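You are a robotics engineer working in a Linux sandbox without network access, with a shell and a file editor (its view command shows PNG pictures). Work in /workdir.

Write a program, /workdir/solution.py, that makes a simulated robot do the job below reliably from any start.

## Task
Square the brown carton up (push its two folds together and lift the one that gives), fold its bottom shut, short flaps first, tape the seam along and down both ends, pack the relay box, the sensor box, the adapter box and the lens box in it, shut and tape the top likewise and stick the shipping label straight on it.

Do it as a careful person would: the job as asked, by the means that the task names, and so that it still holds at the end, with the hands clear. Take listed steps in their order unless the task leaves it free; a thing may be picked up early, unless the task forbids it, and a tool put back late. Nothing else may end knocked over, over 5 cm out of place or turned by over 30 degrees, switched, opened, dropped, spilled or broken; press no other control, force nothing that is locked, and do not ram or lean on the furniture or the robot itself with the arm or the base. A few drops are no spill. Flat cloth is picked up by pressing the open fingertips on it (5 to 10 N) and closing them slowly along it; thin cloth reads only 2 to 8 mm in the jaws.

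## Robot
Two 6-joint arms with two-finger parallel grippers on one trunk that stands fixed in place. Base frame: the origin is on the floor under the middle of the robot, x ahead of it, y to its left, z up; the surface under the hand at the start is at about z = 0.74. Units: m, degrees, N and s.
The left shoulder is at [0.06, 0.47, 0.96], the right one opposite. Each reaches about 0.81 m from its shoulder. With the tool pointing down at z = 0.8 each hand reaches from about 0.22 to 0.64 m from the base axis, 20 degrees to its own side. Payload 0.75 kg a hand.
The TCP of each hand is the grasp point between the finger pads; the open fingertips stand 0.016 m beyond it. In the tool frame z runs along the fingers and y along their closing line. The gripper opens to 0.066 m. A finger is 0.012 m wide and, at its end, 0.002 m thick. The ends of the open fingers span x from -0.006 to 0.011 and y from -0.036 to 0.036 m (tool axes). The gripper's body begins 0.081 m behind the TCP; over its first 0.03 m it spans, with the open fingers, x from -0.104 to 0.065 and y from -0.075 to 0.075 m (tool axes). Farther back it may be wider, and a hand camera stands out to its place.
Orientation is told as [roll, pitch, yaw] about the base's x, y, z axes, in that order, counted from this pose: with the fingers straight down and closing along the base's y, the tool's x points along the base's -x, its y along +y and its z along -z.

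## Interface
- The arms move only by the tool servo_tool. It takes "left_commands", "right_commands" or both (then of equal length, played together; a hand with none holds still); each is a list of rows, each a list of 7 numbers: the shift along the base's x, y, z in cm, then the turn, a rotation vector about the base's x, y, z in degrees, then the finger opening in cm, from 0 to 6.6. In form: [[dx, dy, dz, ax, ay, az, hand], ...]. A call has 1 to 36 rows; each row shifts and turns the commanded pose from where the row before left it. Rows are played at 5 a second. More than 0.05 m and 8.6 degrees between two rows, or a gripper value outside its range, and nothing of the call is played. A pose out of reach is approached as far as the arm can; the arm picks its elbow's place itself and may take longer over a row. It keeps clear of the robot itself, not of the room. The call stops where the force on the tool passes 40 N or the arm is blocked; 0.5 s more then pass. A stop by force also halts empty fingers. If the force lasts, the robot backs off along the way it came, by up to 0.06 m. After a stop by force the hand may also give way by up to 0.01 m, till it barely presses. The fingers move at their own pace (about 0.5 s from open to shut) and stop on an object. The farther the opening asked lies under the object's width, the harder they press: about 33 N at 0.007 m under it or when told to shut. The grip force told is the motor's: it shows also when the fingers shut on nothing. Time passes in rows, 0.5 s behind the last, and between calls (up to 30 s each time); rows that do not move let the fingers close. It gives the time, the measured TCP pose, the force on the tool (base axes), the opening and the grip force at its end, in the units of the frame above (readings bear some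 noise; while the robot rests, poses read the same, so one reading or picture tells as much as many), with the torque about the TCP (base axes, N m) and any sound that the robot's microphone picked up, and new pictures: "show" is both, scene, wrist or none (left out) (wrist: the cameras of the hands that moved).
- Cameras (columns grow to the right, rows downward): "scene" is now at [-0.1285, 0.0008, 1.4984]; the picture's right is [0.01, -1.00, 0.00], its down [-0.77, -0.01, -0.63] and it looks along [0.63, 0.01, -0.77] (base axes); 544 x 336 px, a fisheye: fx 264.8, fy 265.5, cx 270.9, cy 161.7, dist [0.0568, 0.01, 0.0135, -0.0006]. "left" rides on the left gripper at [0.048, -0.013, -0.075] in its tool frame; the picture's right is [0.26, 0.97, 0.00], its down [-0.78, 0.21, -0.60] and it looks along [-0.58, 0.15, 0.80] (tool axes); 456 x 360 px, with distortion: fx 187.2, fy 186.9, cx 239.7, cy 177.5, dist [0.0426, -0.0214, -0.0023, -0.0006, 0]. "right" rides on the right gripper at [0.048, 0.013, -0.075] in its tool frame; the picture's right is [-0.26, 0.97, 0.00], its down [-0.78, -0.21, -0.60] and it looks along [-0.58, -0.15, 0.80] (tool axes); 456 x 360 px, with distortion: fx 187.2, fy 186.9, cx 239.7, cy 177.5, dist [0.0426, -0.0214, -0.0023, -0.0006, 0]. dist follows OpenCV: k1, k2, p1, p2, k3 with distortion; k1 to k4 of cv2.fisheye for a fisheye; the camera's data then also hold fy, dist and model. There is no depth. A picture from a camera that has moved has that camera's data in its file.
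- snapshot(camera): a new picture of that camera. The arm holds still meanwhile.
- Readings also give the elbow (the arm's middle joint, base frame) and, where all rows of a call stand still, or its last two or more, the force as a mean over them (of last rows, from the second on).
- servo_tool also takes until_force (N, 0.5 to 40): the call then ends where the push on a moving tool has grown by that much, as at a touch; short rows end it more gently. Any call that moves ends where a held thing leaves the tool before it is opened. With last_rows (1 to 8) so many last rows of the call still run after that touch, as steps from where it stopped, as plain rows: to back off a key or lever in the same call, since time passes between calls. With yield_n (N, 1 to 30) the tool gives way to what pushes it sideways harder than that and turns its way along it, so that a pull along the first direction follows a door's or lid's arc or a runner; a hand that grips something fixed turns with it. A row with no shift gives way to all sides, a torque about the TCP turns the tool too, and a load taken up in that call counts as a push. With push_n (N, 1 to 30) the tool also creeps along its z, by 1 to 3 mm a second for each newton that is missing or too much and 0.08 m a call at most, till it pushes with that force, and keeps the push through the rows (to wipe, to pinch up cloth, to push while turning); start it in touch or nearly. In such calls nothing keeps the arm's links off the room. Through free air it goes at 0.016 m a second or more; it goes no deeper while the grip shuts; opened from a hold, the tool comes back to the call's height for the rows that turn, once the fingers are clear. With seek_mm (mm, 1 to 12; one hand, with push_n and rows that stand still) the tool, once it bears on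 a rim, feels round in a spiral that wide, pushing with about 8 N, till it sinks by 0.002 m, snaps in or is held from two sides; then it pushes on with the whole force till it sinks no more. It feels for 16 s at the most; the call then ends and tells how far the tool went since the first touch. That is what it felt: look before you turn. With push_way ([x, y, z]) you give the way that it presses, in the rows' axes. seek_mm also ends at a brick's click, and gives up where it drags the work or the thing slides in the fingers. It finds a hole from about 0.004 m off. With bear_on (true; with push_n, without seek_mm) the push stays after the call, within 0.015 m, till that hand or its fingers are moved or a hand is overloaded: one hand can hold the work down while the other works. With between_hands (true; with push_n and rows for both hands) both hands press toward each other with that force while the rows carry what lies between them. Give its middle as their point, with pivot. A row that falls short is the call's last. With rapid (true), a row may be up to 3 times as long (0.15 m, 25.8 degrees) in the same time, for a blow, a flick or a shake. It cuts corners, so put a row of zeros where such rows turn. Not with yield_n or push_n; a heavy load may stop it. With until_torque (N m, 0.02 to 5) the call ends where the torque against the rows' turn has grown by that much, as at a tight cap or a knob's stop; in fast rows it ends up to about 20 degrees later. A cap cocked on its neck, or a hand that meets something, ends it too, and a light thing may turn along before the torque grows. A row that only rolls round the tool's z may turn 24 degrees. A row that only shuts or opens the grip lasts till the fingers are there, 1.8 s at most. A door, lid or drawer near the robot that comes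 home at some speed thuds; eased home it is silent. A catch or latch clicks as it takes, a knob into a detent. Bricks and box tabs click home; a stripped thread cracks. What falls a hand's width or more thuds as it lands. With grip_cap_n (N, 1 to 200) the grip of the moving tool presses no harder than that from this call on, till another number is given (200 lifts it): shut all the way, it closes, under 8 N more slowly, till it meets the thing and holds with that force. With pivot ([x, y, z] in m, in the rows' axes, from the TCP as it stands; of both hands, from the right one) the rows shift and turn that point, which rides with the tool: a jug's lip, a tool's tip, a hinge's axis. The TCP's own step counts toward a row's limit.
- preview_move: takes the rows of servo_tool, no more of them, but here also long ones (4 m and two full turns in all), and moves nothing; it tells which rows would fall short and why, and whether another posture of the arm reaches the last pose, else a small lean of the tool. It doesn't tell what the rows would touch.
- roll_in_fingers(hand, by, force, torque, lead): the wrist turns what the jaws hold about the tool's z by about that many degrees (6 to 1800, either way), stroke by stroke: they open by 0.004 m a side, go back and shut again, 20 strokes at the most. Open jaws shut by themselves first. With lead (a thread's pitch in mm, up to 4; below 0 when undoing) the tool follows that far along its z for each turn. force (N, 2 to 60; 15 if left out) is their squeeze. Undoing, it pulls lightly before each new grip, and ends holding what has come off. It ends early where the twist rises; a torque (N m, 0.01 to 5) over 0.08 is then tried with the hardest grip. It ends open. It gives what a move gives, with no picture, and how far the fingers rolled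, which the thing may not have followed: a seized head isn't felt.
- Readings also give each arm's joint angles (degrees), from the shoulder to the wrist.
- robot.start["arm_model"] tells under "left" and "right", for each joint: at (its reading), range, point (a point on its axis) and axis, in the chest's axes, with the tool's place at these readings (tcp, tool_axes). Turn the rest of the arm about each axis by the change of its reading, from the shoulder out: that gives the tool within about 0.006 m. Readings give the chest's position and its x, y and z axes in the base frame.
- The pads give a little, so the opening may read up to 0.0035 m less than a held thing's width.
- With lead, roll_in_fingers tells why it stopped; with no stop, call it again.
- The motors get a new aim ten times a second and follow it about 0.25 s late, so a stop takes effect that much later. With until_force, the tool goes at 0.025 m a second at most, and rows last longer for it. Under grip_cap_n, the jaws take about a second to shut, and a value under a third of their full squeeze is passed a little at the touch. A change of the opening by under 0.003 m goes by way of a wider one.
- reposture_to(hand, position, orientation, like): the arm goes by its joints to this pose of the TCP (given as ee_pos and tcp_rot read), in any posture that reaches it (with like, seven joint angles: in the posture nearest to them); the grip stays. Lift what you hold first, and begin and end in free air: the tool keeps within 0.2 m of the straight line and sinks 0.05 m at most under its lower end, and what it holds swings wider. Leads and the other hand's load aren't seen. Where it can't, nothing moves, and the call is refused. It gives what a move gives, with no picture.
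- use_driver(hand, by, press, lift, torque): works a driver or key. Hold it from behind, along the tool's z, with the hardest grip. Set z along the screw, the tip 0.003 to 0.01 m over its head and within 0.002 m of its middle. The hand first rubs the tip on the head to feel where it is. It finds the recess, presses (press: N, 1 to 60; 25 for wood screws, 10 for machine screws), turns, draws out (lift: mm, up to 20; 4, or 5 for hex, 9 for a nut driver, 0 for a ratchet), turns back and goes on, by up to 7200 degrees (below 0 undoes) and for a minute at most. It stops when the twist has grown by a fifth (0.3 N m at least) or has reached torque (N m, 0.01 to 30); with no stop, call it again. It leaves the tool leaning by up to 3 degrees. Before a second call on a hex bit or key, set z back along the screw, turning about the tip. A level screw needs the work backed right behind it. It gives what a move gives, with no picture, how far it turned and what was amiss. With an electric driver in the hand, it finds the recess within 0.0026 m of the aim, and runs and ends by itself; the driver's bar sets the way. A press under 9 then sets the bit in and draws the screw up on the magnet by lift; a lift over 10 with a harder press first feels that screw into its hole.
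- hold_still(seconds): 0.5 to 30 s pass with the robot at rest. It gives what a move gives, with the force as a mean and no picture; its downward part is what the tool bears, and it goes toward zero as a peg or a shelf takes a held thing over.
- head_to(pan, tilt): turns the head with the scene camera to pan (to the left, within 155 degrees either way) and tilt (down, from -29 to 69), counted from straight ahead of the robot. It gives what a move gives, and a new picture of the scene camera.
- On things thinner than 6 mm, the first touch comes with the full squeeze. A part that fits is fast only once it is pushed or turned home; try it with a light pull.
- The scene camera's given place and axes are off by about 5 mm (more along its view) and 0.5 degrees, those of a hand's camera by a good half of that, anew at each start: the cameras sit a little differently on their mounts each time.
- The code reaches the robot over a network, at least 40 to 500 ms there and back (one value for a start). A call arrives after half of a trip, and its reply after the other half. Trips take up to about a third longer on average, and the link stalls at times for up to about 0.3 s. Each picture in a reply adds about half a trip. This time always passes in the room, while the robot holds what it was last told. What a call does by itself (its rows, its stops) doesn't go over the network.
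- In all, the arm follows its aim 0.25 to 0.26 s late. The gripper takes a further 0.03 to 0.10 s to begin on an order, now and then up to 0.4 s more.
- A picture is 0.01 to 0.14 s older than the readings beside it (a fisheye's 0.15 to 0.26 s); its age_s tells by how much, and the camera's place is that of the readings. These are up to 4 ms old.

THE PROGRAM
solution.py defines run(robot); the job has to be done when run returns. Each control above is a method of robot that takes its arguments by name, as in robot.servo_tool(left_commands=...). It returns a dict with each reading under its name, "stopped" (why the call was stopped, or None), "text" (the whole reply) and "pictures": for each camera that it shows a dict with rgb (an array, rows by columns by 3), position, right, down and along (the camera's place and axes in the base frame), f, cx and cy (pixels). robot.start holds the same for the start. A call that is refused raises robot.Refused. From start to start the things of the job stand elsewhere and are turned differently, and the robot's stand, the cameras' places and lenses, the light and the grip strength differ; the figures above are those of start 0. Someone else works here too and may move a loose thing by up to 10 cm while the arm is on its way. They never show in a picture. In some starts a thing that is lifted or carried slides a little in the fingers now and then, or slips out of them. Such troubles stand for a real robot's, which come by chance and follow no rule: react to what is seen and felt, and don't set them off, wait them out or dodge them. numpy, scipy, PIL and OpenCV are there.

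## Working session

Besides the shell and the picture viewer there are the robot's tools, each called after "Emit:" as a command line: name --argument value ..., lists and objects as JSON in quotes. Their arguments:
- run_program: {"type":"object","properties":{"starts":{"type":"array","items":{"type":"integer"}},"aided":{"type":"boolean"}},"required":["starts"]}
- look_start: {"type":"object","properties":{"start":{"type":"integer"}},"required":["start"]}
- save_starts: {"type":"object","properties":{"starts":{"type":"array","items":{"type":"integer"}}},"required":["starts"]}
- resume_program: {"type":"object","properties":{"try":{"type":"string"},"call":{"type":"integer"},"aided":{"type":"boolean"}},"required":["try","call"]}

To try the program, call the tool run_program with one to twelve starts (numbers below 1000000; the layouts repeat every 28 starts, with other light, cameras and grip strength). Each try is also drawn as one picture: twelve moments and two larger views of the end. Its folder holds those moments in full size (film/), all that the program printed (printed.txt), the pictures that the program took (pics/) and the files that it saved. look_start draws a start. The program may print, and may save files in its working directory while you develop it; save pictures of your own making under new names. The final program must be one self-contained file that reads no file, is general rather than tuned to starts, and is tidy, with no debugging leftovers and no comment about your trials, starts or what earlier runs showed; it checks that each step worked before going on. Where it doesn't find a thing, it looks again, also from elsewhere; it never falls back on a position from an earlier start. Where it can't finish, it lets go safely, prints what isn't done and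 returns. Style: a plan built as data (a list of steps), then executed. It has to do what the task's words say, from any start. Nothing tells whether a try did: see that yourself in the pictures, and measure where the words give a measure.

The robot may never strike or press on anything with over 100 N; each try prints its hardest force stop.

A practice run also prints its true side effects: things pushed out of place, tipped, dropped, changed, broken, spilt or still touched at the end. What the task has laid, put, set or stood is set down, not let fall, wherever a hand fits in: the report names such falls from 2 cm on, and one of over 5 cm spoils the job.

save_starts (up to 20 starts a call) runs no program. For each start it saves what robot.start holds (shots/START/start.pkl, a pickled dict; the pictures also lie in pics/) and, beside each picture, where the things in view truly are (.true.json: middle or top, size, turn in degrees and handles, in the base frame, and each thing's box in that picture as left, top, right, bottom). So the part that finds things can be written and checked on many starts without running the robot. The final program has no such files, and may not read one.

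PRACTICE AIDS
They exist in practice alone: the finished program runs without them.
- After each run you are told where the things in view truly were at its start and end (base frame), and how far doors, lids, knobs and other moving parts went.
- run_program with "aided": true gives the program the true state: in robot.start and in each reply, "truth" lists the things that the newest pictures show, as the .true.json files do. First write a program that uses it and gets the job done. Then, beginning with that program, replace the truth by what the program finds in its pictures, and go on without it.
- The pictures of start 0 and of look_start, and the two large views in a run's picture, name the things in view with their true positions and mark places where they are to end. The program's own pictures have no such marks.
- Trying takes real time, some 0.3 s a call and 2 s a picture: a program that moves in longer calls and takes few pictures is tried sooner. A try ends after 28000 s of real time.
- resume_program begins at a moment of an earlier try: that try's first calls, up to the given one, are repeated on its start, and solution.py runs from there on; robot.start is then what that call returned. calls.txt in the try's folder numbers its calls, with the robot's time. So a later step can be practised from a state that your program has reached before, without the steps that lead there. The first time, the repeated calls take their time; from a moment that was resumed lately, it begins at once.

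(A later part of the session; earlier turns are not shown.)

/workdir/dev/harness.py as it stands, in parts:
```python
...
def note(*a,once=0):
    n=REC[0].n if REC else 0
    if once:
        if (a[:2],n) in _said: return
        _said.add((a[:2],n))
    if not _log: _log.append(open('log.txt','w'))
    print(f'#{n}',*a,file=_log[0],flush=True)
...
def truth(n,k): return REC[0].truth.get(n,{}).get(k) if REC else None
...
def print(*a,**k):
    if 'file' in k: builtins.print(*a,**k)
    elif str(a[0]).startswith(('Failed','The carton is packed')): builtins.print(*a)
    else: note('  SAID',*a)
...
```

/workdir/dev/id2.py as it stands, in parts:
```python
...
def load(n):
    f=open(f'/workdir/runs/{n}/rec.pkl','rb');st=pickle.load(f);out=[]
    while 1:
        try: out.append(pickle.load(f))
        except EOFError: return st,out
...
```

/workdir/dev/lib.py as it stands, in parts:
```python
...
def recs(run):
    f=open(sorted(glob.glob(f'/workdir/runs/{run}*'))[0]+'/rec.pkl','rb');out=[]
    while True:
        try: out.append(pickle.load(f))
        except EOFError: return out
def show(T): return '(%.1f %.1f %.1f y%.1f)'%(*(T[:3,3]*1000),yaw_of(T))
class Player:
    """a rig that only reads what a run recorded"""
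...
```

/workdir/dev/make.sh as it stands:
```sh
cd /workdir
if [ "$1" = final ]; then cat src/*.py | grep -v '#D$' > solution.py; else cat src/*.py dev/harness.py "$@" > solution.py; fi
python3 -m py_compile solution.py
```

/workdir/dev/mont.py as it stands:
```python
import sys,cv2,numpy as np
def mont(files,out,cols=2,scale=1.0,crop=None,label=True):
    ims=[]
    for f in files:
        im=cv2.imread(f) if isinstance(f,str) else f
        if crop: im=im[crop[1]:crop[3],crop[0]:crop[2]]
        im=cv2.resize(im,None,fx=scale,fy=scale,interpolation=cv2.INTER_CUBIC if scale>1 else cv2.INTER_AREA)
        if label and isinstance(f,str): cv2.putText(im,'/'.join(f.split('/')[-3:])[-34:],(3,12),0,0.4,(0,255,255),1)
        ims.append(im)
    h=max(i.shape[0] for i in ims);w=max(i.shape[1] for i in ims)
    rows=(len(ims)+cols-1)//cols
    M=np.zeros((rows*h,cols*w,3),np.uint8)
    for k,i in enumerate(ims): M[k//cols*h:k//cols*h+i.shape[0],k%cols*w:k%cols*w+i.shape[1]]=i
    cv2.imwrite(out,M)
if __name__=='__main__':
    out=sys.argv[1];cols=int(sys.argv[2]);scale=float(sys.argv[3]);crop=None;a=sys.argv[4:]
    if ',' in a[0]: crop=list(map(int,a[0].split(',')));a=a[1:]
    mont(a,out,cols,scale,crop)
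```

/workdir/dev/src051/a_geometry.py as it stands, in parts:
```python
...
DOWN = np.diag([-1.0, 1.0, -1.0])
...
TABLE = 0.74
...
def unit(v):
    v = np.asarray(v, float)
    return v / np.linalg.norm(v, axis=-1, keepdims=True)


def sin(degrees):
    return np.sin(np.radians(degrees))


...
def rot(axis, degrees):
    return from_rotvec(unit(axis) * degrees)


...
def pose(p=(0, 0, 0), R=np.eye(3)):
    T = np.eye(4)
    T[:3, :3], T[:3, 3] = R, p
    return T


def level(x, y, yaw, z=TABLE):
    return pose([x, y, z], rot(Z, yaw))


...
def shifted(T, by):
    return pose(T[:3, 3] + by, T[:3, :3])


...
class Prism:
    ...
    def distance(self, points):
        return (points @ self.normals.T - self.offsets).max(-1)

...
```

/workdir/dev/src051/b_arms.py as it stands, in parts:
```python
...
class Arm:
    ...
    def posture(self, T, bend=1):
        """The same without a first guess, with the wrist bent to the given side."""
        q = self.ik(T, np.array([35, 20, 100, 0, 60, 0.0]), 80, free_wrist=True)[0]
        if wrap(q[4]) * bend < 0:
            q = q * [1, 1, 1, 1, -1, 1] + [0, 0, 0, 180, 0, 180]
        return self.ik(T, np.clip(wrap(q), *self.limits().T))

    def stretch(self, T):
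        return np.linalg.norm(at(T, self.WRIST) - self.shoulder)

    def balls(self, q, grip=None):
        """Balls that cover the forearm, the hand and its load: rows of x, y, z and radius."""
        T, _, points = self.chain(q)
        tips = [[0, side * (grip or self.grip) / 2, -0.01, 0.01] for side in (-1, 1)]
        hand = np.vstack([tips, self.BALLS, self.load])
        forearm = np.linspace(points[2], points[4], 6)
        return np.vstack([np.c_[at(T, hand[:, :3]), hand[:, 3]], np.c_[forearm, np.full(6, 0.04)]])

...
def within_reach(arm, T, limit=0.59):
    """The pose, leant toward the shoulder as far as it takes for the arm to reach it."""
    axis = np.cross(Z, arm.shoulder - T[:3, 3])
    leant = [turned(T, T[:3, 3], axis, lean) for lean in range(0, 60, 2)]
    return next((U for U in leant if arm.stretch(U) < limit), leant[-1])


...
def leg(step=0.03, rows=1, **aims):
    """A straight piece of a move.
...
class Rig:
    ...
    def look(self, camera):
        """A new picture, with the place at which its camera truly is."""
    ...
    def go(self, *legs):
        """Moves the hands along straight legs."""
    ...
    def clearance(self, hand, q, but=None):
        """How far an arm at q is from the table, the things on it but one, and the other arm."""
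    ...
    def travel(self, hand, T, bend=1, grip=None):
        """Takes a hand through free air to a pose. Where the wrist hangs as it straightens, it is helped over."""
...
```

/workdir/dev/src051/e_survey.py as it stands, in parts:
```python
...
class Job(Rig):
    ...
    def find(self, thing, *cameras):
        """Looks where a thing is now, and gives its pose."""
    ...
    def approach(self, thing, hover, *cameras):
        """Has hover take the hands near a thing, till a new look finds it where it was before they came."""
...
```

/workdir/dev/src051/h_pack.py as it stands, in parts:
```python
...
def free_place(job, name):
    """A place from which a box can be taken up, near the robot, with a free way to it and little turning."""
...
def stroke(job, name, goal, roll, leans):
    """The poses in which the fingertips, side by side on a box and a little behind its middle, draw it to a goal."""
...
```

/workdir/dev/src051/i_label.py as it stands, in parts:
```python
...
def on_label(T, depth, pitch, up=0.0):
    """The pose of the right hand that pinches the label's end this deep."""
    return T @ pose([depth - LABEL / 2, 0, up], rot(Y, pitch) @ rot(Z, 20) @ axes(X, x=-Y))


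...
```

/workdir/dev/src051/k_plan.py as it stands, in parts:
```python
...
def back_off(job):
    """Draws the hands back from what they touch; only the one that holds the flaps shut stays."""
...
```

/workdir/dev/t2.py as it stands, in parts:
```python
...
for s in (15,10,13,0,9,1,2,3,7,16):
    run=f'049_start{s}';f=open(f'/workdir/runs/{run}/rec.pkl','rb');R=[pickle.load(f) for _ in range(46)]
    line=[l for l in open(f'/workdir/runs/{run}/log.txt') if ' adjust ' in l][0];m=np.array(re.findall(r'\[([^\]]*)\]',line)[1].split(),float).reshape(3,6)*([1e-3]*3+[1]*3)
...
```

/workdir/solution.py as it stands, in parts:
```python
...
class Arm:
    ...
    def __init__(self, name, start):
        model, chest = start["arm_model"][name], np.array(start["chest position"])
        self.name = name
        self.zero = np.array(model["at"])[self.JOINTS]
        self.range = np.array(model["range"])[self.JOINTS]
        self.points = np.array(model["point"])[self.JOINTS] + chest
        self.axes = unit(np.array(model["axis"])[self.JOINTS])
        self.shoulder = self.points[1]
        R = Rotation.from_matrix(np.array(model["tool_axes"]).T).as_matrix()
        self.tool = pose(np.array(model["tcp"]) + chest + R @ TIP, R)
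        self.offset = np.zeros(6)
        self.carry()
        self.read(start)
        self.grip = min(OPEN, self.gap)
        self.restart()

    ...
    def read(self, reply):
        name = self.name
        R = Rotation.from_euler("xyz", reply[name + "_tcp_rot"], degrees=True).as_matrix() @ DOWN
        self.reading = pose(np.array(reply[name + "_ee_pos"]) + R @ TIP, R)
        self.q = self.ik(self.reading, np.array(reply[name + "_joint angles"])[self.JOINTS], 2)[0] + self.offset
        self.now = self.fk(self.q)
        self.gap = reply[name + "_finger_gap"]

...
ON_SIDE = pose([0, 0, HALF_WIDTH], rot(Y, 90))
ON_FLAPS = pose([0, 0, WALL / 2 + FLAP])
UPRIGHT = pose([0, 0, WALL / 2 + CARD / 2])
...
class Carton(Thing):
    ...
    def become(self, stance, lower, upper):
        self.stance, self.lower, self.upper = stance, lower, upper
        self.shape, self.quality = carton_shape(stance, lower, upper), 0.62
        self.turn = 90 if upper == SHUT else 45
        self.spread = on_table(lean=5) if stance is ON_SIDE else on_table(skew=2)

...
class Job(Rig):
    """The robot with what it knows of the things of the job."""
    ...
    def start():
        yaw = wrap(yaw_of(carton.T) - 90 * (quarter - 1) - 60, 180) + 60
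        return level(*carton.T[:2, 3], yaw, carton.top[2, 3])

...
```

```bash
cd /workdir; cat > dev/state.py <<'E'
"""state.py RUN_startS CALL: replays a record up to a call and saves the job's state (plain data) to /workdir/dev/st/"""
import os,sys,pickle,numpy as np
run,N=sys.argv[1],int(sys.argv[2])
f=open(f'/workdir/runs/{run}/rec.pkl','rb');src=open(f'/workdir/runs/{run}/solution.py').read()
os.makedirs('/tmp/rp'+run,exist_ok=True);os.makedirs('/workdir/dev/st',exist_ok=True);os.chdir('/tmp/rp'+run)
G={};exec(compile(src,'sol','exec'),G)
class Done(BaseException): pass
class Fake:
    Refused=KeyError;n=0
    def __init__(s): s.start=pickle.load(f)
    def __getattr__(s,name):
        def call(**kw):
            Fake.n+=1
            if Fake.n>N: raise Done
            n,k,r=pickle.load(f);assert n==name,(Fake.n,n,name);return r
        return call
J=[];i0=G['Job'].__init__
def init(s,r): i0(s,r);J.append(s)
G['Job'].__init__=init
try: G['run'](Fake())
except Done: pass
j=J[0];named={'carton':j.carton,'gun':j.gun,'label':j.label,**j.boxes};key={id(v):k for k,v in named.items()}
L=lambda v:None if v is None else np.asarray(v).tolist()
c=j.carton
S=dict(arms={h:{k:L(getattr(a,k)) for k in('offset','slip','push','command','goal','aim','grip','load','weight','middle','contact','q','now','gap')}|{'holds':key.get(id(a.holds))} for h,a in j.arms.items()},
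 mounts={k:L(v) for k,v in j.mounts.items()},whites={k:L(v) for k,v in j.whites.items()},T={k:L(v.T) for k,v in named.items()},
 things=[key[id(t)] for t in j.things if id(t) in key],stance=next((n for n in('ON_SIDE','ON_FLAPS','UPRIGHT') if c.stance is G[n]),None),lower=c.lower,upper=c.upper,opening=c.opening,
 gun_place=L(j.gun_place),gun_grip=L(j.gun_grip),middle=L(j.middle),taken_at={k:L(v) for k,v in j.taken_at.items()},
 arm_model=pickle.load(open(f'/workdir/runs/{run}/rec.pkl','rb'))['arm_model'])
open(f'/workdir/dev/st/{run}_{N}.py','w').write('STATE='+repr(S).replace('np.float64','float').replace('np.int64','int')+'\n')
E
cat > dev/restore.py <<'E'
def restore(job,S):
    A=lambda v:None if v is None else (np.array(v) if isinstance(v,list) else v)
    named={'carton':job.carton,'gun':job.gun,'label':job.label,**job.boxes}
    for h,d in S['arms'].items():
        for k,v in d.items(): setattr(job.arms[h],k,named.get(v) if k=='holds' else A(v))
        job.arms[h].load=job.arms[h].load.reshape(-1,4)
    job.mounts={k:A(v) for k,v in S['mounts'].items()};job.whites={k:A(v) for k,v in S['whites'].items()}
    for k,v in S['T'].items(): named[k].T=A(v)
    job.things+=[named[k] for k in S['things']]
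    if S['stance']: job.carton.become(globals()[S['stance']],S['lower'],S['upper'])
    job.carton.opening=S['opening'];job.gun_place=A(S['gun_place']);job.gun_grip=A(S['gun_grip']);job.middle=S['middle'];job.taken_at={k:A(v) for k,v in S['taken_at'].items()}
E
cat > dev/resume.py <<'E'
_init=Job.__init__
def _resumed(s,robot):
    robot.start=dict(robot.start,arm_model=STATE['arm_model']);robot.start.setdefault('chest position',[0,0,.96]);_init(s,robot);restore(s,STATE)
Job.__init__=_resumed
PLAN=PLAN[[p[0] for p in PLAN].index(FIRST):[p[0] for p in PLAN].index(LAST)+1]
E
cat >> dev/lib.py <<'E'
def job_at(run,n):
    exec(open('/workdir/dev/restore.py').read(),globals());d={};exec(open(f'/workdir/dev/st/{run}_{n}.py').read(),d)
    P=Player.__new__(Player);P.start=pickle.load(open(f'/workdir/runs/{run}/rec.pkl','rb'));job=Job(P);restore(job,d['STATE']);return job
E
(python3 dev/state.py 051_start30 434 & python3 dev/state.py 051_start35 268; wait); ls dev/st; ls runs/051_start30; grep -n '^ *43[3-6]' runs/051_start30/calls.txt | cut -c1-200
```

```text
051_start30_434.py
051_start35_268.py
calls.txt
film
film.png
log.txt
pics
printed.txt
rec.pkl
solution.py
433:433 1037.3 s servo_tool
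434:434 1037.5 s snapshot
435:435 1040.5 s servo_tool
436:436 1042.2 s servo_tool
```

```bash
cd /workdir
cat > /tmp/a.py <<'E'
exec(open('/workdir/dev/lib.py').read())
job=job_at('051_start30',434);T=job.label.T;A=job.right
print(show(job.gun.T),show(job.carton.T))
for p in (10,15,20,25,30,35):
  for d in (-.02,.012):
    q,m=A.posture(on_label(T,d,p),-1);B=A.balls(q)
    g={t.name:(t.distance(B[:,:3])-B[:,3]) for t in job.things}
    print(p,d,q.round(),{k:(round(v.min(),3),int(v.argmin())) for k,v in g.items() if v.min()<.04},round((B[:,2]-B[:,3]).min()-TABLE,3))
R=recs('051_start30')
for k in (433,435): print(R[k][2]['text'][:900])
print(np.round(R[435][1]['right_commands'],2))
mont('/workdir/view/a.png',2,1.5,sorted(glob.glob('/workdir/runs/051_start30/film/*'))[-2:]) if 0 else 0
E
python3 /tmp/a.py; ls runs/051_start30/pics | tail -8; cat dev/mont.py | head -20
```

```text
(554.9 -343.1 769.0 y3.0) (336.0 85.2 740.0 y20.4)
10 -0.02 [ 29.  47. 108. -10. -55. -82.] {'tape gun': (np.float64(-0.029), 4), 'label': (np.float64(0.019), 0)} 0.016
10 0.012 [ 28.  50. 100. -12. -50. -80.] {'tape gun': (np.float64(-0.006), 4), 'label': (np.float64(-0.008), 0)} 0.016
15 -0.02 [ 29.  44. 108. -12. -48. -79.] {'tape gun': (np.float64(-0.027), 4), 'label': (np.float64(0.019), 0)} 0.027
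15 0.012 [ 28.  47. 100. -14. -44. -77.] {'tape gun': (np.float64(-0.007), 4), 'label': (np.float64(-0.008), 0)} 0.027
20 -0.02 [ 29.  42. 107. -14. -41. -76.] {'tape gun': (np.float64(-0.016), 4), 'label': (np.float64(0.019), 0)} 0.038
20 0.012 [ 28.  45.  99. -17. -37. -73.] {'tape gun': (np.float64(-0.008), 4), 'label': (np.float64(-0.007), 0)} 0.038
25 -0.02 [ 28.  40. 106. -18. -34. -71.] {'tape gun': (np.float64(-0.006), 4), 'label': (np.float64(0.019), 0)} 0.049
25 0.012 [ 28.  44.  98. -22. -30. -67.] {'tape gun': (np.float64(-0.005), 4), 'label': (np.float64(-0.006), 0)} 0.049
30 -0.02 [ 28.  39. 105. -23. -27. -63.] {'tape gun': (np.float64(0.005), 4), 'label': (np.float64(0.018), 0)} 0.06
30 0.012 [ 27.  42.  96. -30. -23. -57.] {'tape gun': (np.float64(0.006), 4), 'label': (np.float64(-0.005), 0)} 0.06
35 -0.02 [ 28.  37. 103. -34. -20. -51.] {'tape gun': (np.float64(0.015), 4), 'label': (np.float64(0.018), 0)} 0.07
35 0.012 [ 27.  41.  94. -45. -17. -41.] {'tape gun': (np.float64(0.016), 4), 'label': (np.float64(-0.005), 0)} 0.07
clock: 1037.3
left_ee_pos: [0.2994, 0.3055, 1.0614]
left_tcp_rot: [-18.5, -18.7, -43.1]
left_wrist_force: [4.7, -2.1, -0.7]
left_ft_torque: [-0.04, 0.05, -0.03]
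left_finger_gap: 0.0655
left_gripper_force: 0.3
left_joint angles: [17.8, -20.5, 0.0, 114.5, 25.1, 78.3, -31.8]
left_elbow: [0.0131, 0.4848, 1.262]
right_ee_pos: [0.5286, -0.1799, 0.9139]
right_tcp_rot: [-68.1, -9.8, 124.2]
right_wrist_force: [10.2, 7.8, -6.4]
right_ft_torque: [-0.14, 0.14, -0.08]
right_finger_gap: 0.0299
right_gripper_force: 0.0
right_joint angles: [28.6, 22.7, 0.0, 116.4, -18.8, -28.5, -66.4]
right_elbow: [0.2101, -0.3881, 1.2139]
right joints allow a turn about the tool's z of: [240.0, -110.0]
chest position: [-0.0002, -0.0001, 0.9599]
chest axes: [[1.0, 0.0, 0.0], [0.0, 1.0, 0.0], [0.0, 0.0, 1.0]]
head pan, tilt: [0.0, 50.0]
clock: 1040.5
left_ee_pos: [0.2993, 0.3056, 1.0617]
left_tcp_rot: [-18.4, -18.8, -43.1]
left_wrist_force: [0.3, -0.3, 0.0]
left_ft_torque: [0.07, -0.09, 0.01]
left_finger_gap: 0.0655
left_gripper_force: 0.1
left_joint angles: [17.9, -20.5, 0.0, 114.5, 25.1, 78.3, -31.8]
left_elbow: [0.0131, 0.4848, 1.262]
right_ee_pos: [0.5918, -0.1538, 0.8294]
right_tcp_rot: [-58.6, -12.9, 122.4]
right_wrist_force: [-5.1, -3.1, 5.1]
right_ft_torque: [-0.35, -0.04, -0.23]
right_finger_gap: 0.0043
right_gripper_force: 27.3
right_joint angles: [27.2, 41.0, 0.0, 95.1, -37.4, -18.6, -45.8]
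right_elbow: [0.2751, -0.3599, 1.1469]
right joints allow a turn about the tool's z of: [220.0, -130.0]
chest position: [-0.0007, -0.0003, 0.9599]
chest axes: [[1.0, 0.0, 0.0006], [0.0, 1.0, 0.0002], [-0.0006, -0.0002, 1.0]]
head pan, tilt: [0.0, 50.0]
stops so far: 1, the hardest at 40 N
stopped in row 9 (right hand): the
[[ 1.3   0.51 -3.7  -1.53  3.83 -0.29  3.  ]
 [ 0.94  0.39 -2.08 -0.64  2.45 -0.16  3.  ]
 [ 0.93  0.39 -2.08 -0.63  2.46 -0.14  3.  ]
 [ 0.92  0.4  -2.09 -0.62  2.49 -0.12  3.  ]
 [ 0.74  0.25 -0.03  0.05  0.04  0.09  3.  ]
 [ 0.74  0.25 -0.04  0.04  0.04  0.08  3.  ]
 [ 0.74  0.25 -0.04  0.04  0.05  0.09  3.  ]
 [ 0.74  0.25 -0.04  0.04  0.05  0.1   3.  ]
 [ 0.    0.    0.    0.    0.    0.    0.  ]
 [ 0.    0.    0.    0.    0.    0.    0.  ]
 [ 0.    0.    0.    0.    0.    0.    0.  ]
 [ 0.    0.    0.    0.    0.    0.    0.  ]
 [-0.15  0.12  2.7   1.3  -2.7   0.13  0.  ]
 [-0.12  0.06  0.42  0.24 -1.03 -0.    0.  ]
 [-0.07 -0.03  0.42  0.24 -1.02 -0.09  0.  ]
 [-0.05 -0.06  0.42  0.24 -1.01 -0.12  0.  ]
 [-0.05 -0.06  0.42  0.24 -1.   -0.12  0.  ]
 [-0.21 -0.21  1.24  0.78 -3.32 -0.39  0.  ]
 [-0.22 -0.2   1.23  0.78 -3.28 -0.34  0.  ]
 [-0.23 -0.19  1.23  0.79 -3.26 -0.31  0.  ]
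 [-0.23 -0.18  1.22  0.79 -3.24 -0.28  0.  ]
 [-0.23 -0.17  1.22  0.8  -3.23 -0.26  0.  ]
 [-0.23 -0.16  1.22  0.8  -3.23 -0.24  0.  ]]
468_scene.json
468_scene.png
470_scene.json
470_scene.png
475_scene.json
475_scene.png
477_scene.json
477_scene.png
import sys,cv2,numpy as np
def mont(files,out,cols=2,scale=1.0,crop=None,label=True):
    ims=[]
    for f in files:
        im=cv2.imread(f) if isinstance(f,str) else f
        if crop: im=im[crop[1]:crop[3],crop[0]:crop[2]]
        im=cv2.resize(im,None,fx=scale,fy=scale,interpolation=cv2.INTER_CUBIC if scale>1 else cv2.INTER_AREA)
        if label and isinstance(f,str): cv2.putText(im,'/'.join(f.split('/')[-3:])[-34:],(3,12),0,0.4,(0,255,255),1)
        ims.append(im)
    h=max(i.shape[0] for i in ims);w=max(i.shape[1] for i in ims)
    rows=(len(ims)+cols-1)//cols
    M=np.zeros((rows*h,cols*w,3),np.uint8)
    for k,i in enumerate(ims): M[k//cols*h:k//cols*h+i.shape[0],k%cols*w:k%cols*w+i.shape[1]]=i
    cv2.imwrite(out,M)
if __name__=='__main__':
    out=sys.argv[1];cols=int(sys.argv[2]);scale=float(sys.argv[3]);crop=None;a=sys.argv[4:]
    if ',' in a[0]: crop=list(map(int,a[0].split(',')));a=a[1:]
    mont(a,out,cols,scale,crop)
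```

```bash
cd /workdir; python3 /tmp/dr.py; cat > /tmp/a.py <<'E'
exec(open('/workdir/dev/lib.py').read())
job=job_at('051_start35',268);arm=job.left;name='adapter';box=job.boxes[name]
for place in ((.6198,.0815,-73.5),(.66,.118,-90),(.655,.06,80),(.683,.023,70)):
  box.T=level(*place);goal=free_place(job,name);print(place,show(goal),show(job.carton.T))
  for roll in range(0,360,30):
    s=''
    for lean in range(-60,61,6):
        T=stroke(job,name,goal,roll,(lean,lean))[0]
        if arm.stretch(shifted(T,.02*Z))>.6: continue
        q,m=arm.posture(T);c=job.clearance('left',arm.posture(shifted(T,.02*Z))[0],box)
        if m<.001 and c>0 and s.count('|')<4: s+=f'| {lean} st{arm.stretch(T):.3f} q1={q[1]:.0f} q4={q[4]:.0f} q5={q[5]:.0f} c{c*1000:.0f} '
    if s: print('  ',roll,s)
E
python3 /tmp/a.py
```

```text
050_start10  [(0.03, 30, -24, 24), ( [35. 63. 38.  3. 52.  2.] st0.586 done 0.91 []
050_start11  [] [  36.   64.   42.  -15.   41. -158.] st0.586 done 0.42 []
050_start11  [] [37. 58. 46. -1. 77. 44.] st0.576 done 0.07 []
050_start11  [] [38. 56. 51. -1. 75. 43.] st0.569 done 0.09 []
050_start11  [] [34. 59. 45. 10. 83. 58.] st0.578 done 0.10 []
050_start11  [] [ 31.  44.  78.  27.  53. -85.] st0.503 done 0.89 []
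050_start13  [(0.04, 60, 36, 48), (0 [ 31.  58.  57.  22.  35. 137.] st0.560 done 0.67 []
050_start14  [(0.044, 240, -36, -24) [29. 68. 34.  8. 45. -9.] st0.591 done 0.94 []
050_start15  [(0.04, 240, -36, -48), [ 32.  62.  47.   5.  38. -15.] st0.575 done 0.83 []
050_start17  [(0.04, 0, -48, 24), (0 [ 23.  68.  38.  52.  59. -81.] st0.588 done 0.12 []
050_start17  [(0.044, 0, -36, 24), ( [ 26.  59.  51.  38.  51. -65.] st0.568 done 0.66 []
050_start18  [] [ 30.  57.  56.  28.  38. -42.] st0.558 done 0.37 ['left hand out of reach, approached as far as the arm can: row 28 (row 28: joint 5 at its end (1 is at the shoulder); short by 0.012 m and 6.0 degrees)']
050_start19  [(0.014, 60, -36, 36)] [36. 57. 56. -8. 35. 19.] st0.558 done 0.97 []
/050_start4  [(0.027, 0, -36, 24), ( [ 28.  62.  48.  32.  49. -62.] st0.574 done 0.95 []
/050_start5  [(0.029, 0, -36, 24)] [ 27.  61.  49.  28.  43. -55.] st0.572 done 0.77 []
/050_start6  [(0.044, 30, -36, 24),  [ 26.  66.  38.  22.  48. -43.] st0.588 done 0.90 []
/050_start8  [(0.044, 60, 36, 12), ( [ 31.  60.  51.  17.  35. 151.] st0.571 done 0.45 []
/050_start8  [(0.047, 30, 24, 12), ( [ 25.  57.  52.  23.  58. 116.] st0.570 done 0.44 []
051_start11  [(0.039, 210, 48, 36),  [ 28.  61.  55.  45.  26. 119.] st0.563 done 0.56 []
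051_start20  [(0.036, 0, 48, 36), (0 [25. 68. 40. 48. 57. 95.] st0.588 done 0.80 []
051_start30  [(0.038, 30, 36, 36), ( [ 29.  64.  44.  32.  48. 122.] st0.583 done 0.98 []
051_start31  [(0.044, 180, 36, 36),  [ 23.  59.  53.  36.  49. 114.] st0.568 done 0.97 []
051_start35  [(0.04, 180, 48, 36), ( [24. 65. 48. 53. 48. 99.] st0.576 done 0.08 []
051_start36  [(0.04, 30, 48, 36), (0 [23. 68. 41. 52. 50. 98.] st0.586 done 0.18 []
051_start36  [(0.036, 30, 36, 36), ( [ 25.  59.  54.  39.  51. 103.] st0.565 done 0.91 []
051_start42  [(0.039, 30, 48, 36), ( [ 21.  68.  39.  52.  47. 106.] st0.588 done 0.16 []
051_start42  [(0.042, 30, 36, 36), ( [ 22.  64.  44.  38.  54. 114.] st0.583 done 0.88 []
[[-175.  175.]
 [-104.   70.]
 [   2.  178.]
 [-175.  175.]
 [-105.  126.]
 [-175.  175.]]
(0.6198, 0.0815, -73.5) (460.0 190.0 740.0 y-73.5) (354.4 -18.7 740.0 y15.1)
   0 | -60 st0.558 q1=64 q4=44 q5=-104 c40 | -54 st0.564 q1=63 q4=43 q5=-92 c50 | -48 st0.571 q1=63 q4=45 q5=-80 c54 | -42 st0.581 q1=65 q4=49 q5=-69 c55 
   30 | -60 st0.508 q1=54 q4=15 q5=-143 c40 | -54 st0.517 q1=54 q4=9 q5=-101 c30 | -48 st0.530 q1=54 q4=13 q5=-48 c35 | -42 st0.545 q1=56 q4=22 q5=-27 c42 
   60 | -48 st0.541 q1=56 q4=25 q5=71 c4 | -42 st0.555 q1=58 q4=31 q5=52 c7 | -36 st0.570 q1=60 q4=39 q5=40 c20 | -30 st0.587 q1=65 q4=50 q5=32 c34 
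   180 | 36 st0.593 q1=67 q4=54 q5=120 c55 | 42 st0.581 q1=65 q4=48 q5=110 c55 | 48 st0.571 q1=63 q4=44 q5=98 c54 | 54 st0.564 q1=63 q4=43 q5=86 c45 
   210 | 30 st0.580 q1=61 q4=43 q5=165 c49 | 36 st0.561 q1=57 q4=31 q5=161 c43 | 42 st0.545 q1=55 q4=21 q5=151 c42 | 48 st0.530 q1=54 q4=12 q5=128 c31 
   240 | 30 st0.587 q1=64 q4=49 q5=-147 c16 | 36 st0.570 q1=60 q4=38 q5=-139 c16 | 42 st0.555 q1=57 q4=30 q5=-126 c7 | 48 st0.541 q1=56 q4=24 q5=-107 c2 
(0.66, 0.118, -90) (460.0 190.0 740.0 y-90.0) (354.4 -18.7 740.0 y15.1)
   30 | -60 st0.551 q1=62 q4=34 q5=-104 c40 | -54 st0.558 q1=62 q4=33 q5=-88 c50 | -48 st0.568 q1=63 q4=36 q5=-72 c54 | -42 st0.580 q1=65 q4=42 q5=-58 c55 
   60 | -54 st0.529 q1=56 q4=1 q5=16 c34 | -48 st0.541 q1=57 q4=12 q5=2 c45 | -42 st0.557 q1=58 q4=23 q5=1 c55 | -36 st0.574 q1=62 q4=35 q5=1 c55 
   90 | -54 st0.560 q1=62 q4=34 q5=88 c3 | -48 st0.569 q1=63 q4=37 q5=72 c25 | -42 st0.581 q1=65 q4=43 q5=58 c38 
   210 | 36 st0.594 q1=68 q4=50 q5=131 c55 | 42 st0.580 q1=64 q4=41 q5=120 c55 | 48 st0.568 q1=62 q4=36 q5=107 c54 | 54 st0.558 q1=62 q4=33 q5=91 c45 
   240 | 54 st0.529 q1=56 q4=0 q5=-83 c34 
   270 | 36 st0.595 q1=68 q4=50 q5=-131 c38 | 42 st0.581 q1=64 q4=42 q5=-120 c38 | 48 st0.569 q1=63 q4=36 q5=-106 c20 
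(0.655, 0.06, 80) (460.0 190.0 740.0 y80.0) (354.4 -18.7 740.0 y15.1)
   60 | 42 st0.584 q1=65 q4=30 q5=167 c40 | 48 st0.569 q1=63 q4=18 q5=159 c40 | 54 st0.557 q1=61 q4=9 q5=134 c36 | 60 st0.547 q1=61 q4=7 q5=56 c28 
   90 | 48 st0.587 q1=68 q4=35 q5=-122 c14 
   240 | -60 st0.547 q1=61 q4=7 q5=-117 c39 | -54 st0.557 q1=62 q4=10 q5=-41 c34 | -48 st0.569 q1=63 q4=20 q5=-19 c40 | -42 st0.584 q1=66 q4=32 q5=-12 c40 
(0.683, 0.023, 70) (460.0 190.0 740.0 y70.0) (354.4 -18.7 740.0 y15.1)
```

```bash
cd /workdir; cat > /tmp/h.py <<'E'
def experiment(job):
    arm,name=job.left,'adapter';box=job.boxes[name];job.find(box)
    def rep(tag):
        job.look('left');t=REC[0].truth.get('adapter box')
        note(tag,'err',((arm.now-arm.goal)[:3,3]*1e3).round(1),'q',arm.q.round(),'F',job.readings['left_wrist_force'],t and ((np.array(t['centre'])-arm.now[:3,3])*1e3).round(1),t and {k:v for k,v in t.items() if k in('yaw','tilt','centre')})
    goal=level(.46,.19,-75);way=(180,np.linspace(48,36,17))
    def hover(_):
        first = stroke(job, name, goal, *way)[0]
        job.travel("left", within_reach(arm, shifted(first, 0.08 * Z)), grip=0.028)
        job.go(leg(left=within_reach(arm, shifted(first, 0.035 * Z), 0.6)))
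    job.approach(box, hover, "scene", "left");poses=stroke(job,name,goal,*way);rep('hover')
    job.go(leg(left=shifted(poses[0], 0.015 * Z)));rep('15')
    job.go(leg(rows=4, left=poses[0], left_push=-6 * Z));rep('press')
    for T in poses[1:8]: job.go(leg(0.015, left=T, left_push=-6 * Z));rep('step')
PLAN=[('x',experiment)];FIRST=LAST='x'
E
sh dev/make.sh dev/restore.py dev/st/051_start35_268.py /tmp/h.py dev/resume.py
```

```text
(no output)
```

Emit:
resume_program --try "051_start35" --call 268 --aided true

```text
start 35: the program ran to its end; ended at 739 s after 24 calls; force stops 0; side effects: none; picture: runs/052_start35/film.png
truly, at the start (base frame, m): brown carton middle [0.384, -0.013, 0.742], turned -69.0 degrees; relay box middle [0.468, 0.204, 0.755], turned 10.0 degrees; brown carton inside top [0.343, -0.029, 0.818], turned -69.0 degrees; sensor box middle [0.326, 0.213, 0.756], turned -11.0 degrees; adapter box middle [0.622, 0.082, 0.757], turned -74.0 degrees; lens box middle [0.599, 0.23, 0.762], turned -23.0 degrees; shipping label middle [0.626, -0.057, 0.815], turned -93.0 degrees; brown carton left top flap middle [0.453, 0.046, 0.748], turned to 0.0 degrees (shut 90.0, open 0.0); brown carton left bottom flap middle [0.294, -0.015, 0.748], turned to 0.0 degrees (shut 90.0, open 0.0); brown carton left wall middle [0.374, 0.015, 0.748], turned to 2.0 degrees (shut 90.0, open 0.0); brown carton front bottom flap middle [0.301, -0.044, 0.742], turned to 0.0 degrees (shut 90.0, open 0.0); brown carton front top flap middle [0.467, 0.019, 0.742], turned to 0.0 degrees (shut 90.0, open 0.0); brown carton back bottom flap middle [0.355, -0.184, 0.751], turned to 0.0 degrees (shut 90.0, open 0.0); brown carton back wall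 middle [0.438, -0.153, 0.751], turned to 178.0 degrees (shut 90.0, open 0.0); brown carton back top flap middle [0.521, -0.121, 0.751], turned to 0.0 degrees (shut 90.0, open 0.0)
truly, at the end (base frame, m): brown carton middle [0.281, -0.038, 0.792], turned 106.0 degrees; relay box middle [0.33, -0.062, 0.762], turned 103.0 degrees; brown carton inside top [0.355, -0.016, 0.748], turned 106.0 degrees; sensor box middle [0.399, -0.049, 0.763], turned 105.0 degrees; adapter box middle [0.625, 0.073, 0.757], turned -63.0 degrees; lens box middle [0.346, 0.188, 0.762], turned 0.0 degrees; shipping label middle [0.626, -0.057, 0.815], turned -93.0 degrees; brown carton back wall middle [0.43, -0.001, 0.792], turned to 87.6 degrees (shut 90.0, open 0.0); brown carton back top flap middle [0.449, 0.005, 0.876], turned to -30.4 degrees (shut 90.0, open 0.0); brown carton back bottom flap middle [0.393, -0.011, 0.742], turned to 90.1 degrees (shut 90.0, open 0.0); brown carton right wall middle [0.326, 0.083, 0.792], turned to 92.4 degrees (shut 90.0, open 0.0); brown carton front top flap middle [0.262, -0.043, 0.876], turned to -30.4 degrees (shut 90.0, open 0.0); label feeder middle [0.652, -0.059, 0.777], turned -93.0 degrees; brown carton right bottom flap middle [0.335, 0.046, 0.746], turned to 89.9 degrees (shut 90.0, open 0.0); brown carton left top flap middle [0.386, -0.122, 0.877], turned to -0.0 degrees (shut 90.0, open 0.0); brown carton right top flap middle [0.325, 0.083, 0.877], turned to -0.0 degrees (shut 90.0, open 0.0)
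truly, parts that move: brown carton left top flap turns from 90 (shut) to 0 (open) degrees: 0 at the start, 0 to 0 on the way, -0 at the end; brown carton left bottom flap turns from 90 (shut) to 0 (open) degrees: 0 at the start, 0 to 136.7 on the way, 89.9 at the end; brown carton left wall turns from 90 (shut) to 0 (open) degrees: 2 at the start, 2 to 135 on the way, 92.4 at the end; brown carton front bottom flap turns from 90 (shut) to 0 (open) degrees: 0 at the start, 0 to 90.3 on the way, 90.2 at the end; brown carton front top flap turns from 90 (shut) to 0 (open) degrees: 0 at the start, -63.9 to 2.4 on the way, -30.4 at the end; brown carton back bottom flap turns from 90 (shut) to 0 (open) degrees: 0 at the start, 0 to 90.3 on the way, 90.1 at the end; brown carton back wall turns from 90 (shut) to 0 (open) degrees: 178 at the start, 45 to 178 on the way, 87.6 at the end; brown carton back top flap turns from 90 (shut) to 0 (open) degrees: 0 at the start, -62.9 to 0.7 on the way, -30.4 at the end
The carton is packed, taped and labelled.
```

```bash
cd /workdir; cat runs/052_start35/log.txt | cut -c1-220; ls runs/052_start35/pics | tail -22 | grep png; python3 dev/mont.py view/a.png 4 0.8 $(ls runs/052_start35/pics/*left.png | tail -10 | head -8)
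```

```text
#0 == x t=0 21:11:07
#1   see adapter box (617.6 81.9 740.0 y-77.0) q0.44 n18 err [-4. -0.] -3
#1 route left 0 -15 0.033 [0.062 0.055]
#2   trim left [ 1.   0.3 -5.4]
#5   see adapter box (619.7 81.3 740.0 y-73.6) q0.79 n130 err [-2. -1.] 0
#6 hover err [-1.7 -0.8 -4.8] q [24. 61. 49. 52. 50. 99.] F [-1.7, 0.3, 3.6] [  2.    3.7 -50.9] {'centre': [0.622, 0.082, 0.757], 'yaw': -74.0, 'tilt': 0}
#8 15 err [-0.3 -0.1 -4. ] q [24. 62. 51. 53. 45. 99.] F [2.5, 0.0, 4.0] [ -1.5   3.6 -31.7] {'centre': [0.622, 0.082, 0.757], 'yaw': -74.0, 'tilt': 0}
#10 press err [ 1.5 -2.3  0.3] q [24. 64. 50. 55. 44. 97.] F [-12.8, 5.7, 13.7] [ -3.3   5.8 -21.1] {'centre': [0.622, 0.082, 0.757], 'yaw': -74.0, 'tilt': 0}
#12 step err [-0.3 -1.4  0.4] q [24. 60. 56. 55. 43. 95.] F [17.0, -7.0, -0.5] [  8.4  -2.  -21.1] {'centre': [0.622, 0.082, 0.757], 'yaw': -74.0, 'tilt': 0}
#14 step err [ 0.6 -1.2  0.6] q [24. 58. 61. 57. 42. 92.] F [14.6, -7.5, -0.3] [ 17.6  -8.9 -21.2] {'centre': [0.622, 0.082, 0.757], 'yaw': -74.0, 'tilt': 0}
#16 step err [ 0.4 -0.7  0.5] q [24. 56. 65. 58. 41. 90.] F [14.8, -6.1, -0.5] [ 27.8 -16.2 -21.1] {'centre': [0.622, 0.082, 0.757], 'yaw': -74.0, 'tilt': 0}
#18 step err [ 0.6 -0.5  0.4] q [24. 53. 70. 58. 40. 89.] F [15.6, -6.6, -1.0] [ 37.5 -22.2 -19. ] {'centre': [0.622, 0.083, 0.759], 'yaw': -74.0, 'tilt': 3}
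#20 step err [-0.4  3.  -3.4] q [24. 51. 74. 60. 39. 86.] F [13.1, -4.2, -2.8] [ 39.5 -21.5   2.9] {'centre': [0.613, 0.094, 0.777], 'yaw': -69.0, 'tilt': 38}
#22 step err [ -5.5   4.9 -16.2] q [24. 50. 78. 59. 38. 86.] F [15.4, -6.6, -8.7] [ 66.5 -51.2  -4.3] {'centre': [0.625, 0.073, 0.757], 'yaw': -63.0, 'tilt': 0}
#24 step err [ -6.2   3.9 -16. ] q [24. 49. 82. 60. 37. 84.] F [14.6, -5.8, -8.0] [ 77.3 -56.9  -4.4] {'centre': [0.625, 0.073, 0.757], 'yaw': -63.0, 'tilt': 0}
#24 END t=738 21:12:00
321_left.png
322_left.png
324_left.png
326_left.png
328_left.png
330_left.png
332_left.png
334_left.png
336_left.png
338_left.png
340_left.png
```

View /workdir/view/a.png

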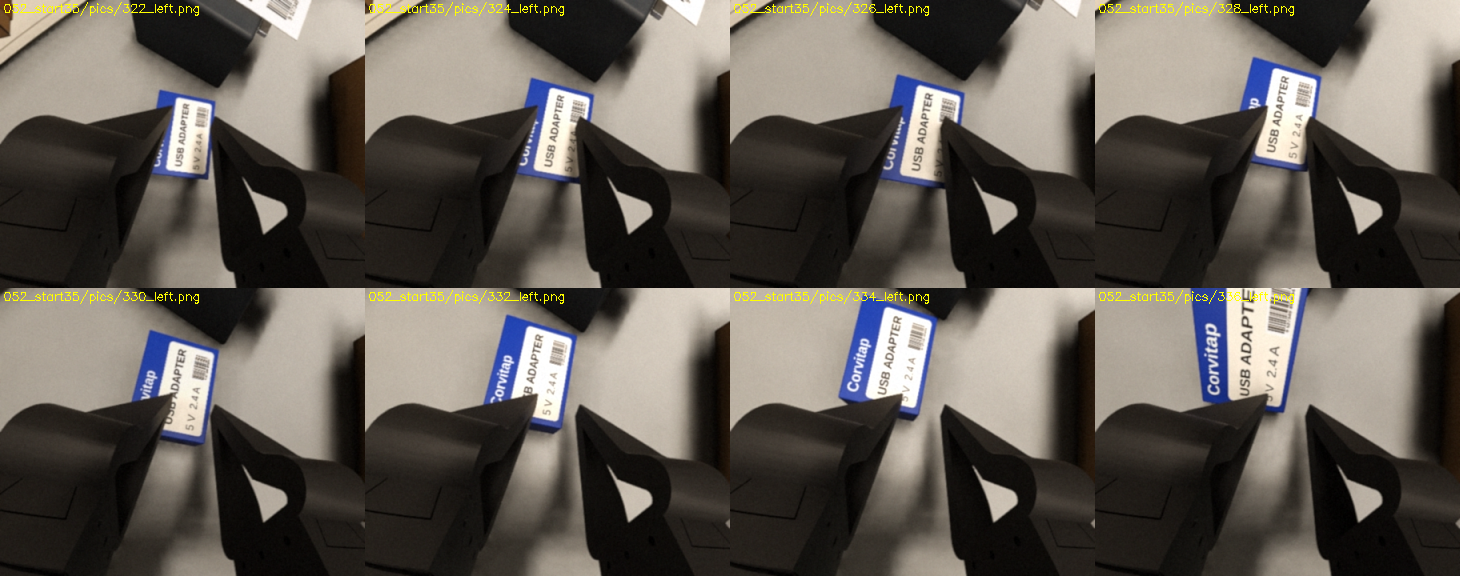

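```bash
cd /workdir; cat > /tmp/h.py <<'E'
def experiment(job):
    arm,name=job.left,'adapter';box=job.boxes[name];job.find(box)
    def where():
        job.look('left');t=REC[0].truth.get('adapter box');return np.array(t['centre']),t['yaw'],arm.now[:3,3].copy()
    def trial(lean,F,sg,mode='y',grip=.028):
        c=box.T[:3,3].copy();w=unit((arm.shoulder-c)*[1,1,0]);az=np.degrees(np.arctan2(w[1],w[0]))
        if mode=='y':
            R=rot(Z,az+(180 if lean<0 else 0))@rot(Y,lean)@DOWN
            P=lambda d,up=0:pose(c+d*w+(.034+.005*abs(sin(lean))+up)*Z,R)
        else:
            R=rot(Z,az)@rot(Y,lean)@DOWN@rot(Z,-90)
            if abs(arm.posture(pose(c+.05*Z,R))[0][5])>150: R=R@rot(Z,180)
            s=np.sign(R[2,1]);P=lambda d,up=0:pose(c+(d-.012)*w+(.034+up)*Z,R)@pose([0,-s*grip/2,0])
        try:
            job.travel('left',within_reach(arm,P(0,.06)),grip=grip);job.go(leg(left=P(0,.015)),leg(rows=4,left=P(0),left_push=-F*Z));a=where()
            job.go(leg(.008,left=P(sg*.016),left_push=-F*Z));b=where();job.go(leg(rows=3,left=P(sg*.016,.004)),leg(left=P(sg*.016,.06)))
            note(mode,lean,F,sg,'box %.1f hand %.1f'%(1e3*(b[0]-a[0])@w,1e3*(b[2]-a[2])@w),'z %.1f'%(1e3*(b[2]-P(0)[:3,3])[2]),b[1],arm.q.round())
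            box.T=level(*b[0][:2],b[1])
        except Trouble as e: note(mode,lean,F,'trouble',e);back_off(job)
    trial(-36,6,1);trial(-42,6,1);trial(-48,6,1);trial(-54,6,-1);trial(-54,10,1);trial(-60,6,-1);trial(-48,3,-1);trial(-42,3,1)
    trial(36,3,1);trial(42,6,-1);trial(42,10,1);trial(48,10,-1)
PLAN=[('x',experiment)];FIRST=LAST='x'
E
sh dev/make.sh dev/restore.py dev/st/051_start35_268.py /tmp/h.py dev/resume.py; python3 - <<'E'
import json,glob,numpy as np
for s in range(18):
    for f in glob.glob(f'/workdir/shots/{s}/pics/*scene.true.json'):
        T=json.load(open(f));T=T if isinstance(T,list) else T.get('things',T)
        print(s,[(t['name'][:4],t['centre'][:2],t['yaw'],round(float(np.hypot(t['centre'][0]-.06,t['centre'][1]-.47)),3)) for t in T if t['name'] in('adapter box','lens box')])
E
```

```text
0 [('adap', [0.638, 0.064], -84.0, 0.706), ('lens', [0.594, 0.232], -28.0, 0.585)]
1 [('adap', [0.65, 0.117], -81.0, 0.688), ('lens', [0.608, 0.206], -7.0, 0.608)]
2 [('adap', [0.61, 0.071], -99.0, 0.679), ('lens', [0.643, 0.176], 2.0, 0.653)]
3 [('adap', [0.617, 0.133], -72.0, 0.651), ('lens', [0.599, 0.224], 1.0, 0.592)]
4 [('adap', [0.606, 0.094], -72.0, 0.663), ('lens', [0.643, 0.211], 10.0, 0.638)]
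5 [('adap', [0.632, 0.107], -60.0, 0.677), ('lens', [0.623, 0.21], 23.0, 0.62)]
6 [('adap', [0.654, 0.118], -85.0, 0.69), ('lens', [0.567, 0.222], 6.0, 0.564)]
7 [('adap', [0.622, 0.083], -74.0, 0.682), ('lens', [0.599, 0.23], -23.0, 0.59)]
8 [('adap', [0.632, 0.083], -107.0, 0.691), ('lens', [0.654, 0.177], -7.0, 0.662)]
9 [('adap', [0.557, 0.122], -63.0, 0.607), ('lens', [0.652, 0.203], 20.0, 0.649)]
10 [('adap', [0.606, 0.07], -65.0, 0.677), ('lens', [0.592, 0.173], 24.0, 0.609)]
11 [('adap', [0.642, 0.08], -81.0, 0.701), ('lens', [0.607, 0.162], 3.0, 0.628)]
12 [('adap', [0.636, -0.066], -63.0, 0.787), ('lens', [0.568, 0.128], 20.0, 0.612)]
13 [('adap', [0.62, 0.094], -114.0, 0.675), ('lens', [0.628, 0.215], -10.0, 0.623)]
14 [('adap', [0.653, 0.1], -93.0, 0.699), ('lens', [0.618, 0.192], -25.0, 0.623)]
15 [('adap', [0.644, 0.099], -98.0, 0.692), ('lens', [0.627, 0.195], -2.0, 0.63)]
16 [('adap', [0.615, 0.098], -100.0, 0.668), ('lens', [0.632, 0.215], 11.0, 0.626)]
17 [('adap', [0.605, 0.08], -86.0, 0.67), ('lens', [0.595, 0.21], -5.0, 0.595)]
```

Emit:
resume_program --try "051_start35" --call 268 --aided true

```text
start 35: the program ran to its end; ended at 799 s after 49 calls; force stops 0; side effects: none; picture: runs/053_start35/film.png
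truly, at the start (base frame, m): brown carton middle [0.384, -0.013, 0.742], turned -69.0 degrees; relay box middle [0.468, 0.204, 0.755], turned 10.0 degrees; brown carton inside top [0.343, -0.029, 0.818], turned -69.0 degrees; sensor box middle [0.326, 0.213, 0.756], turned -11.0 degrees; adapter box middle [0.622, 0.082, 0.757], turned -74.0 degrees; lens box middle [0.599, 0.23, 0.762], turned -23.0 degrees; shipping label middle [0.626, -0.057, 0.815], turned -93.0 degrees; brown carton left top flap middle [0.453, 0.046, 0.748], turned to 0.0 degrees (shut 90.0, open 0.0); brown carton left bottom flap middle [0.294, -0.015, 0.748], turned to 0.0 degrees (shut 90.0, open 0.0); brown carton left wall middle [0.374, 0.015, 0.748], turned to 2.0 degrees (shut 90.0, open 0.0); brown carton front bottom flap middle [0.301, -0.044, 0.742], turned to 0.0 degrees (shut 90.0, open 0.0); brown carton front top flap middle [0.467, 0.019, 0.742], turned to 0.0 degrees (shut 90.0, open 0.0); brown carton back bottom flap middle [0.355, -0.184, 0.751], turned to 0.0 degrees (shut 90.0, open 0.0); brown carton back wall middle [0.438, -0.153, 0.751], turned to 178.0 degrees (shut 90.0, open 0.0); brown carton back top flap middle [0.521, -0.121, 0.751], turned to 0.0 degrees (shut 90.0, open 0.0)
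truly, at the end (base frame, m): brown carton middle [0.281, -0.038, 0.792], turned 106.0 degrees; relay box middle [0.33, -0.062, 0.762], turned 103.0 degrees; brown carton inside top [0.355, -0.016, 0.748], turned 106.0 degrees; sensor box middle [0.399, -0.049, 0.763], turned 105.0 degrees; adapter box middle [0.587, 0.104, 0.757], turned -74.0 degrees; lens box middle [0.346, 0.188, 0.762], turned 0.0 degrees; shipping label middle [0.626, -0.057, 0.815], turned -93.0 degrees; brown carton back top flap middle [0.449, 0.005, 0.876], turned to -30.4 degrees (shut 90.0, open 0.0); label feeder middle [0.652, -0.059, 0.777], turned -93.0 degrees; brown carton back wall middle [0.43, -0.001, 0.792], turned to 87.6 degrees (shut 90.0, open 0.0); brown carton back bottom flap middle [0.393, -0.011, 0.742], turned to 90.1 degrees (shut 90.0, open 0.0); brown carton right top flap middle [0.325, 0.083, 0.877], turned to -0.0 degrees (shut 90.0, open 0.0); brown carton right wall middle [0.326, 0.083, 0.792], turned to 92.4 degrees (shut 90.0, open 0.0); brown carton right bottom flap middle [0.335, 0.046, 0.746], turned to 89.9 degrees (shut 90.0, open 0.0); brown carton left bottom flap middle [0.376, -0.085, 0.746], turned to 89.9 degrees (shut 90.0, open 0.0); brown carton left top flap middle [0.386, -0.122, 0.877], turned to -0.0 degrees (shut 90.0, open 0.0)
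truly, parts that move: brown carton left top flap turns from 90 (shut) to 0 (open) degrees: 0 at the start, 0 to 0 on the way, -0 at the end; brown carton left bottom flap turns from 90 (shut) to 0 (open) degrees: 0 at the start, 0 to 89.9 on the way, 89.9 at the end; brown carton left wall turns from 90 (shut) to 0 (open) degrees: 2 at the start, 2 to 92.4 on the way, 92.4 at the end; brown carton front bottom flap turns from 90 (shut) to 0 (open) degrees: 0 at the start, 0 to 90.2 on the way, 90.2 at the end; brown carton front top flap turns from 90 (shut) to 0 (open) degrees: 0 at the start, -30.4 to 0 on the way, -30.4 at the end; brown carton back bottom flap turns from 90 (shut) to 0 (open) degrees: 0 at the start, 0 to 90.1 on the way, 90.1 at the end; brown carton back wall turns from 90 (shut) to 0 (open) degrees: 178 at the start, 87.6 to 178 on the way, 87.6 at the end; brown carton back top flap turns from 90 (shut) to 0 (open) degrees: 0 at the start, -30.4 to 0 on the way, -30.4 at the end
The carton is packed, taped and labelled.
```

```bash
cd /workdir; grep -v 'route\|trim' runs/053_start35/log.txt | cut -c1-160
```

```text
#0 == x t=0 21:14:01
#1   see adapter box (617.9 81.9 740.0 y-77.1) q0.46 n19 err [-4. -0.] -3
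#7 y -36 6 1 box 14.7 hand 15.2 z 1.1 -74.0 [35. 47. 63. -1. 34.  0.]
#13 y -42 6 1 box 17.5 hand 16.2 z 1.1 -74.0 [35. 43. 74.  0. 21. -1.]
#19 y -48 6 1 box 0.0 hand 18.5 z 1.4 -74.0 [35. 40. 84.  0.  9. -0.]
#19 IK travel left 0.0528 [ 35.  41.  85. 174.   1. 171.]
#19 y -54 6 trouble the left hand cannot reach where it has to go
#21 IK travel left 0.0528 [ 35.  41.  85. 174.   1. 171.]
#21 y -54 10 trouble the left hand cannot reach where it has to go
#22 IK right 0.0516 [ 53.  17.  23.  16. 121.  62.]
#23 IK travel left 0.0527 [ 35.  42.  89. 174.  11. 171.]
#23 y -60 6 trouble the left hand cannot reach where it has to go
#24 IK right 0.0414 [ 52.  16.  23.  16. 120.  62.]
#31 y -48 3 -1 box 0.0 hand -15.5 z 1.3 -74.0 [35. 45. 74. -0. 14.  0.]
#37 y -42 3 1 box 17.2 hand 16.5 z 1.4 -74.0 [35. 41. 79. -0. 19.  0.]
#37 IK travel left 0.0304 [ 35.  42.  74.   0.  28. 171.]
#37 y 36 3 trouble the left hand cannot reach where it has to go
#38 IK right 0.0445 [ 51.  11.  23.  15. 116.  61.]
#39 IK travel left 0.0298 [ 35.  40.  81.   0.  17. 171.]
#39 y 42 6 trouble the left hand cannot reach where it has to go
#40 IK right 0.046 [ 49.   5.  23.  15. 116.  59.]
#41 IK travel left 0.0298 [ 35.  40.  81.   0.  17. 171.]
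#41 y 42 10 trouble the left hand cannot reach where it has to go
#42 IK right 0.0533 [ 47.   1.  23.  14. 116.  57.]
#43 IK travel left 0.0124 [  35.   39.   86.   -1.    7. -176.]
#44 IK left 0.0043 [  35.   42.   86.   -1.    4. -176.]
#46 IK left 0.0064 [  35.   49.   80.   -2.    2. -176.]
#48 IK left 0.0068 [  35.   49.   80.   -2.    3. -176.]
#49 y 48 10 -1 box 0.0 hand -15.2 z -0.2 -74.0 [  35.   42.   81.   -1.    8. -175.]
#49 END t=799 21:15:30
```

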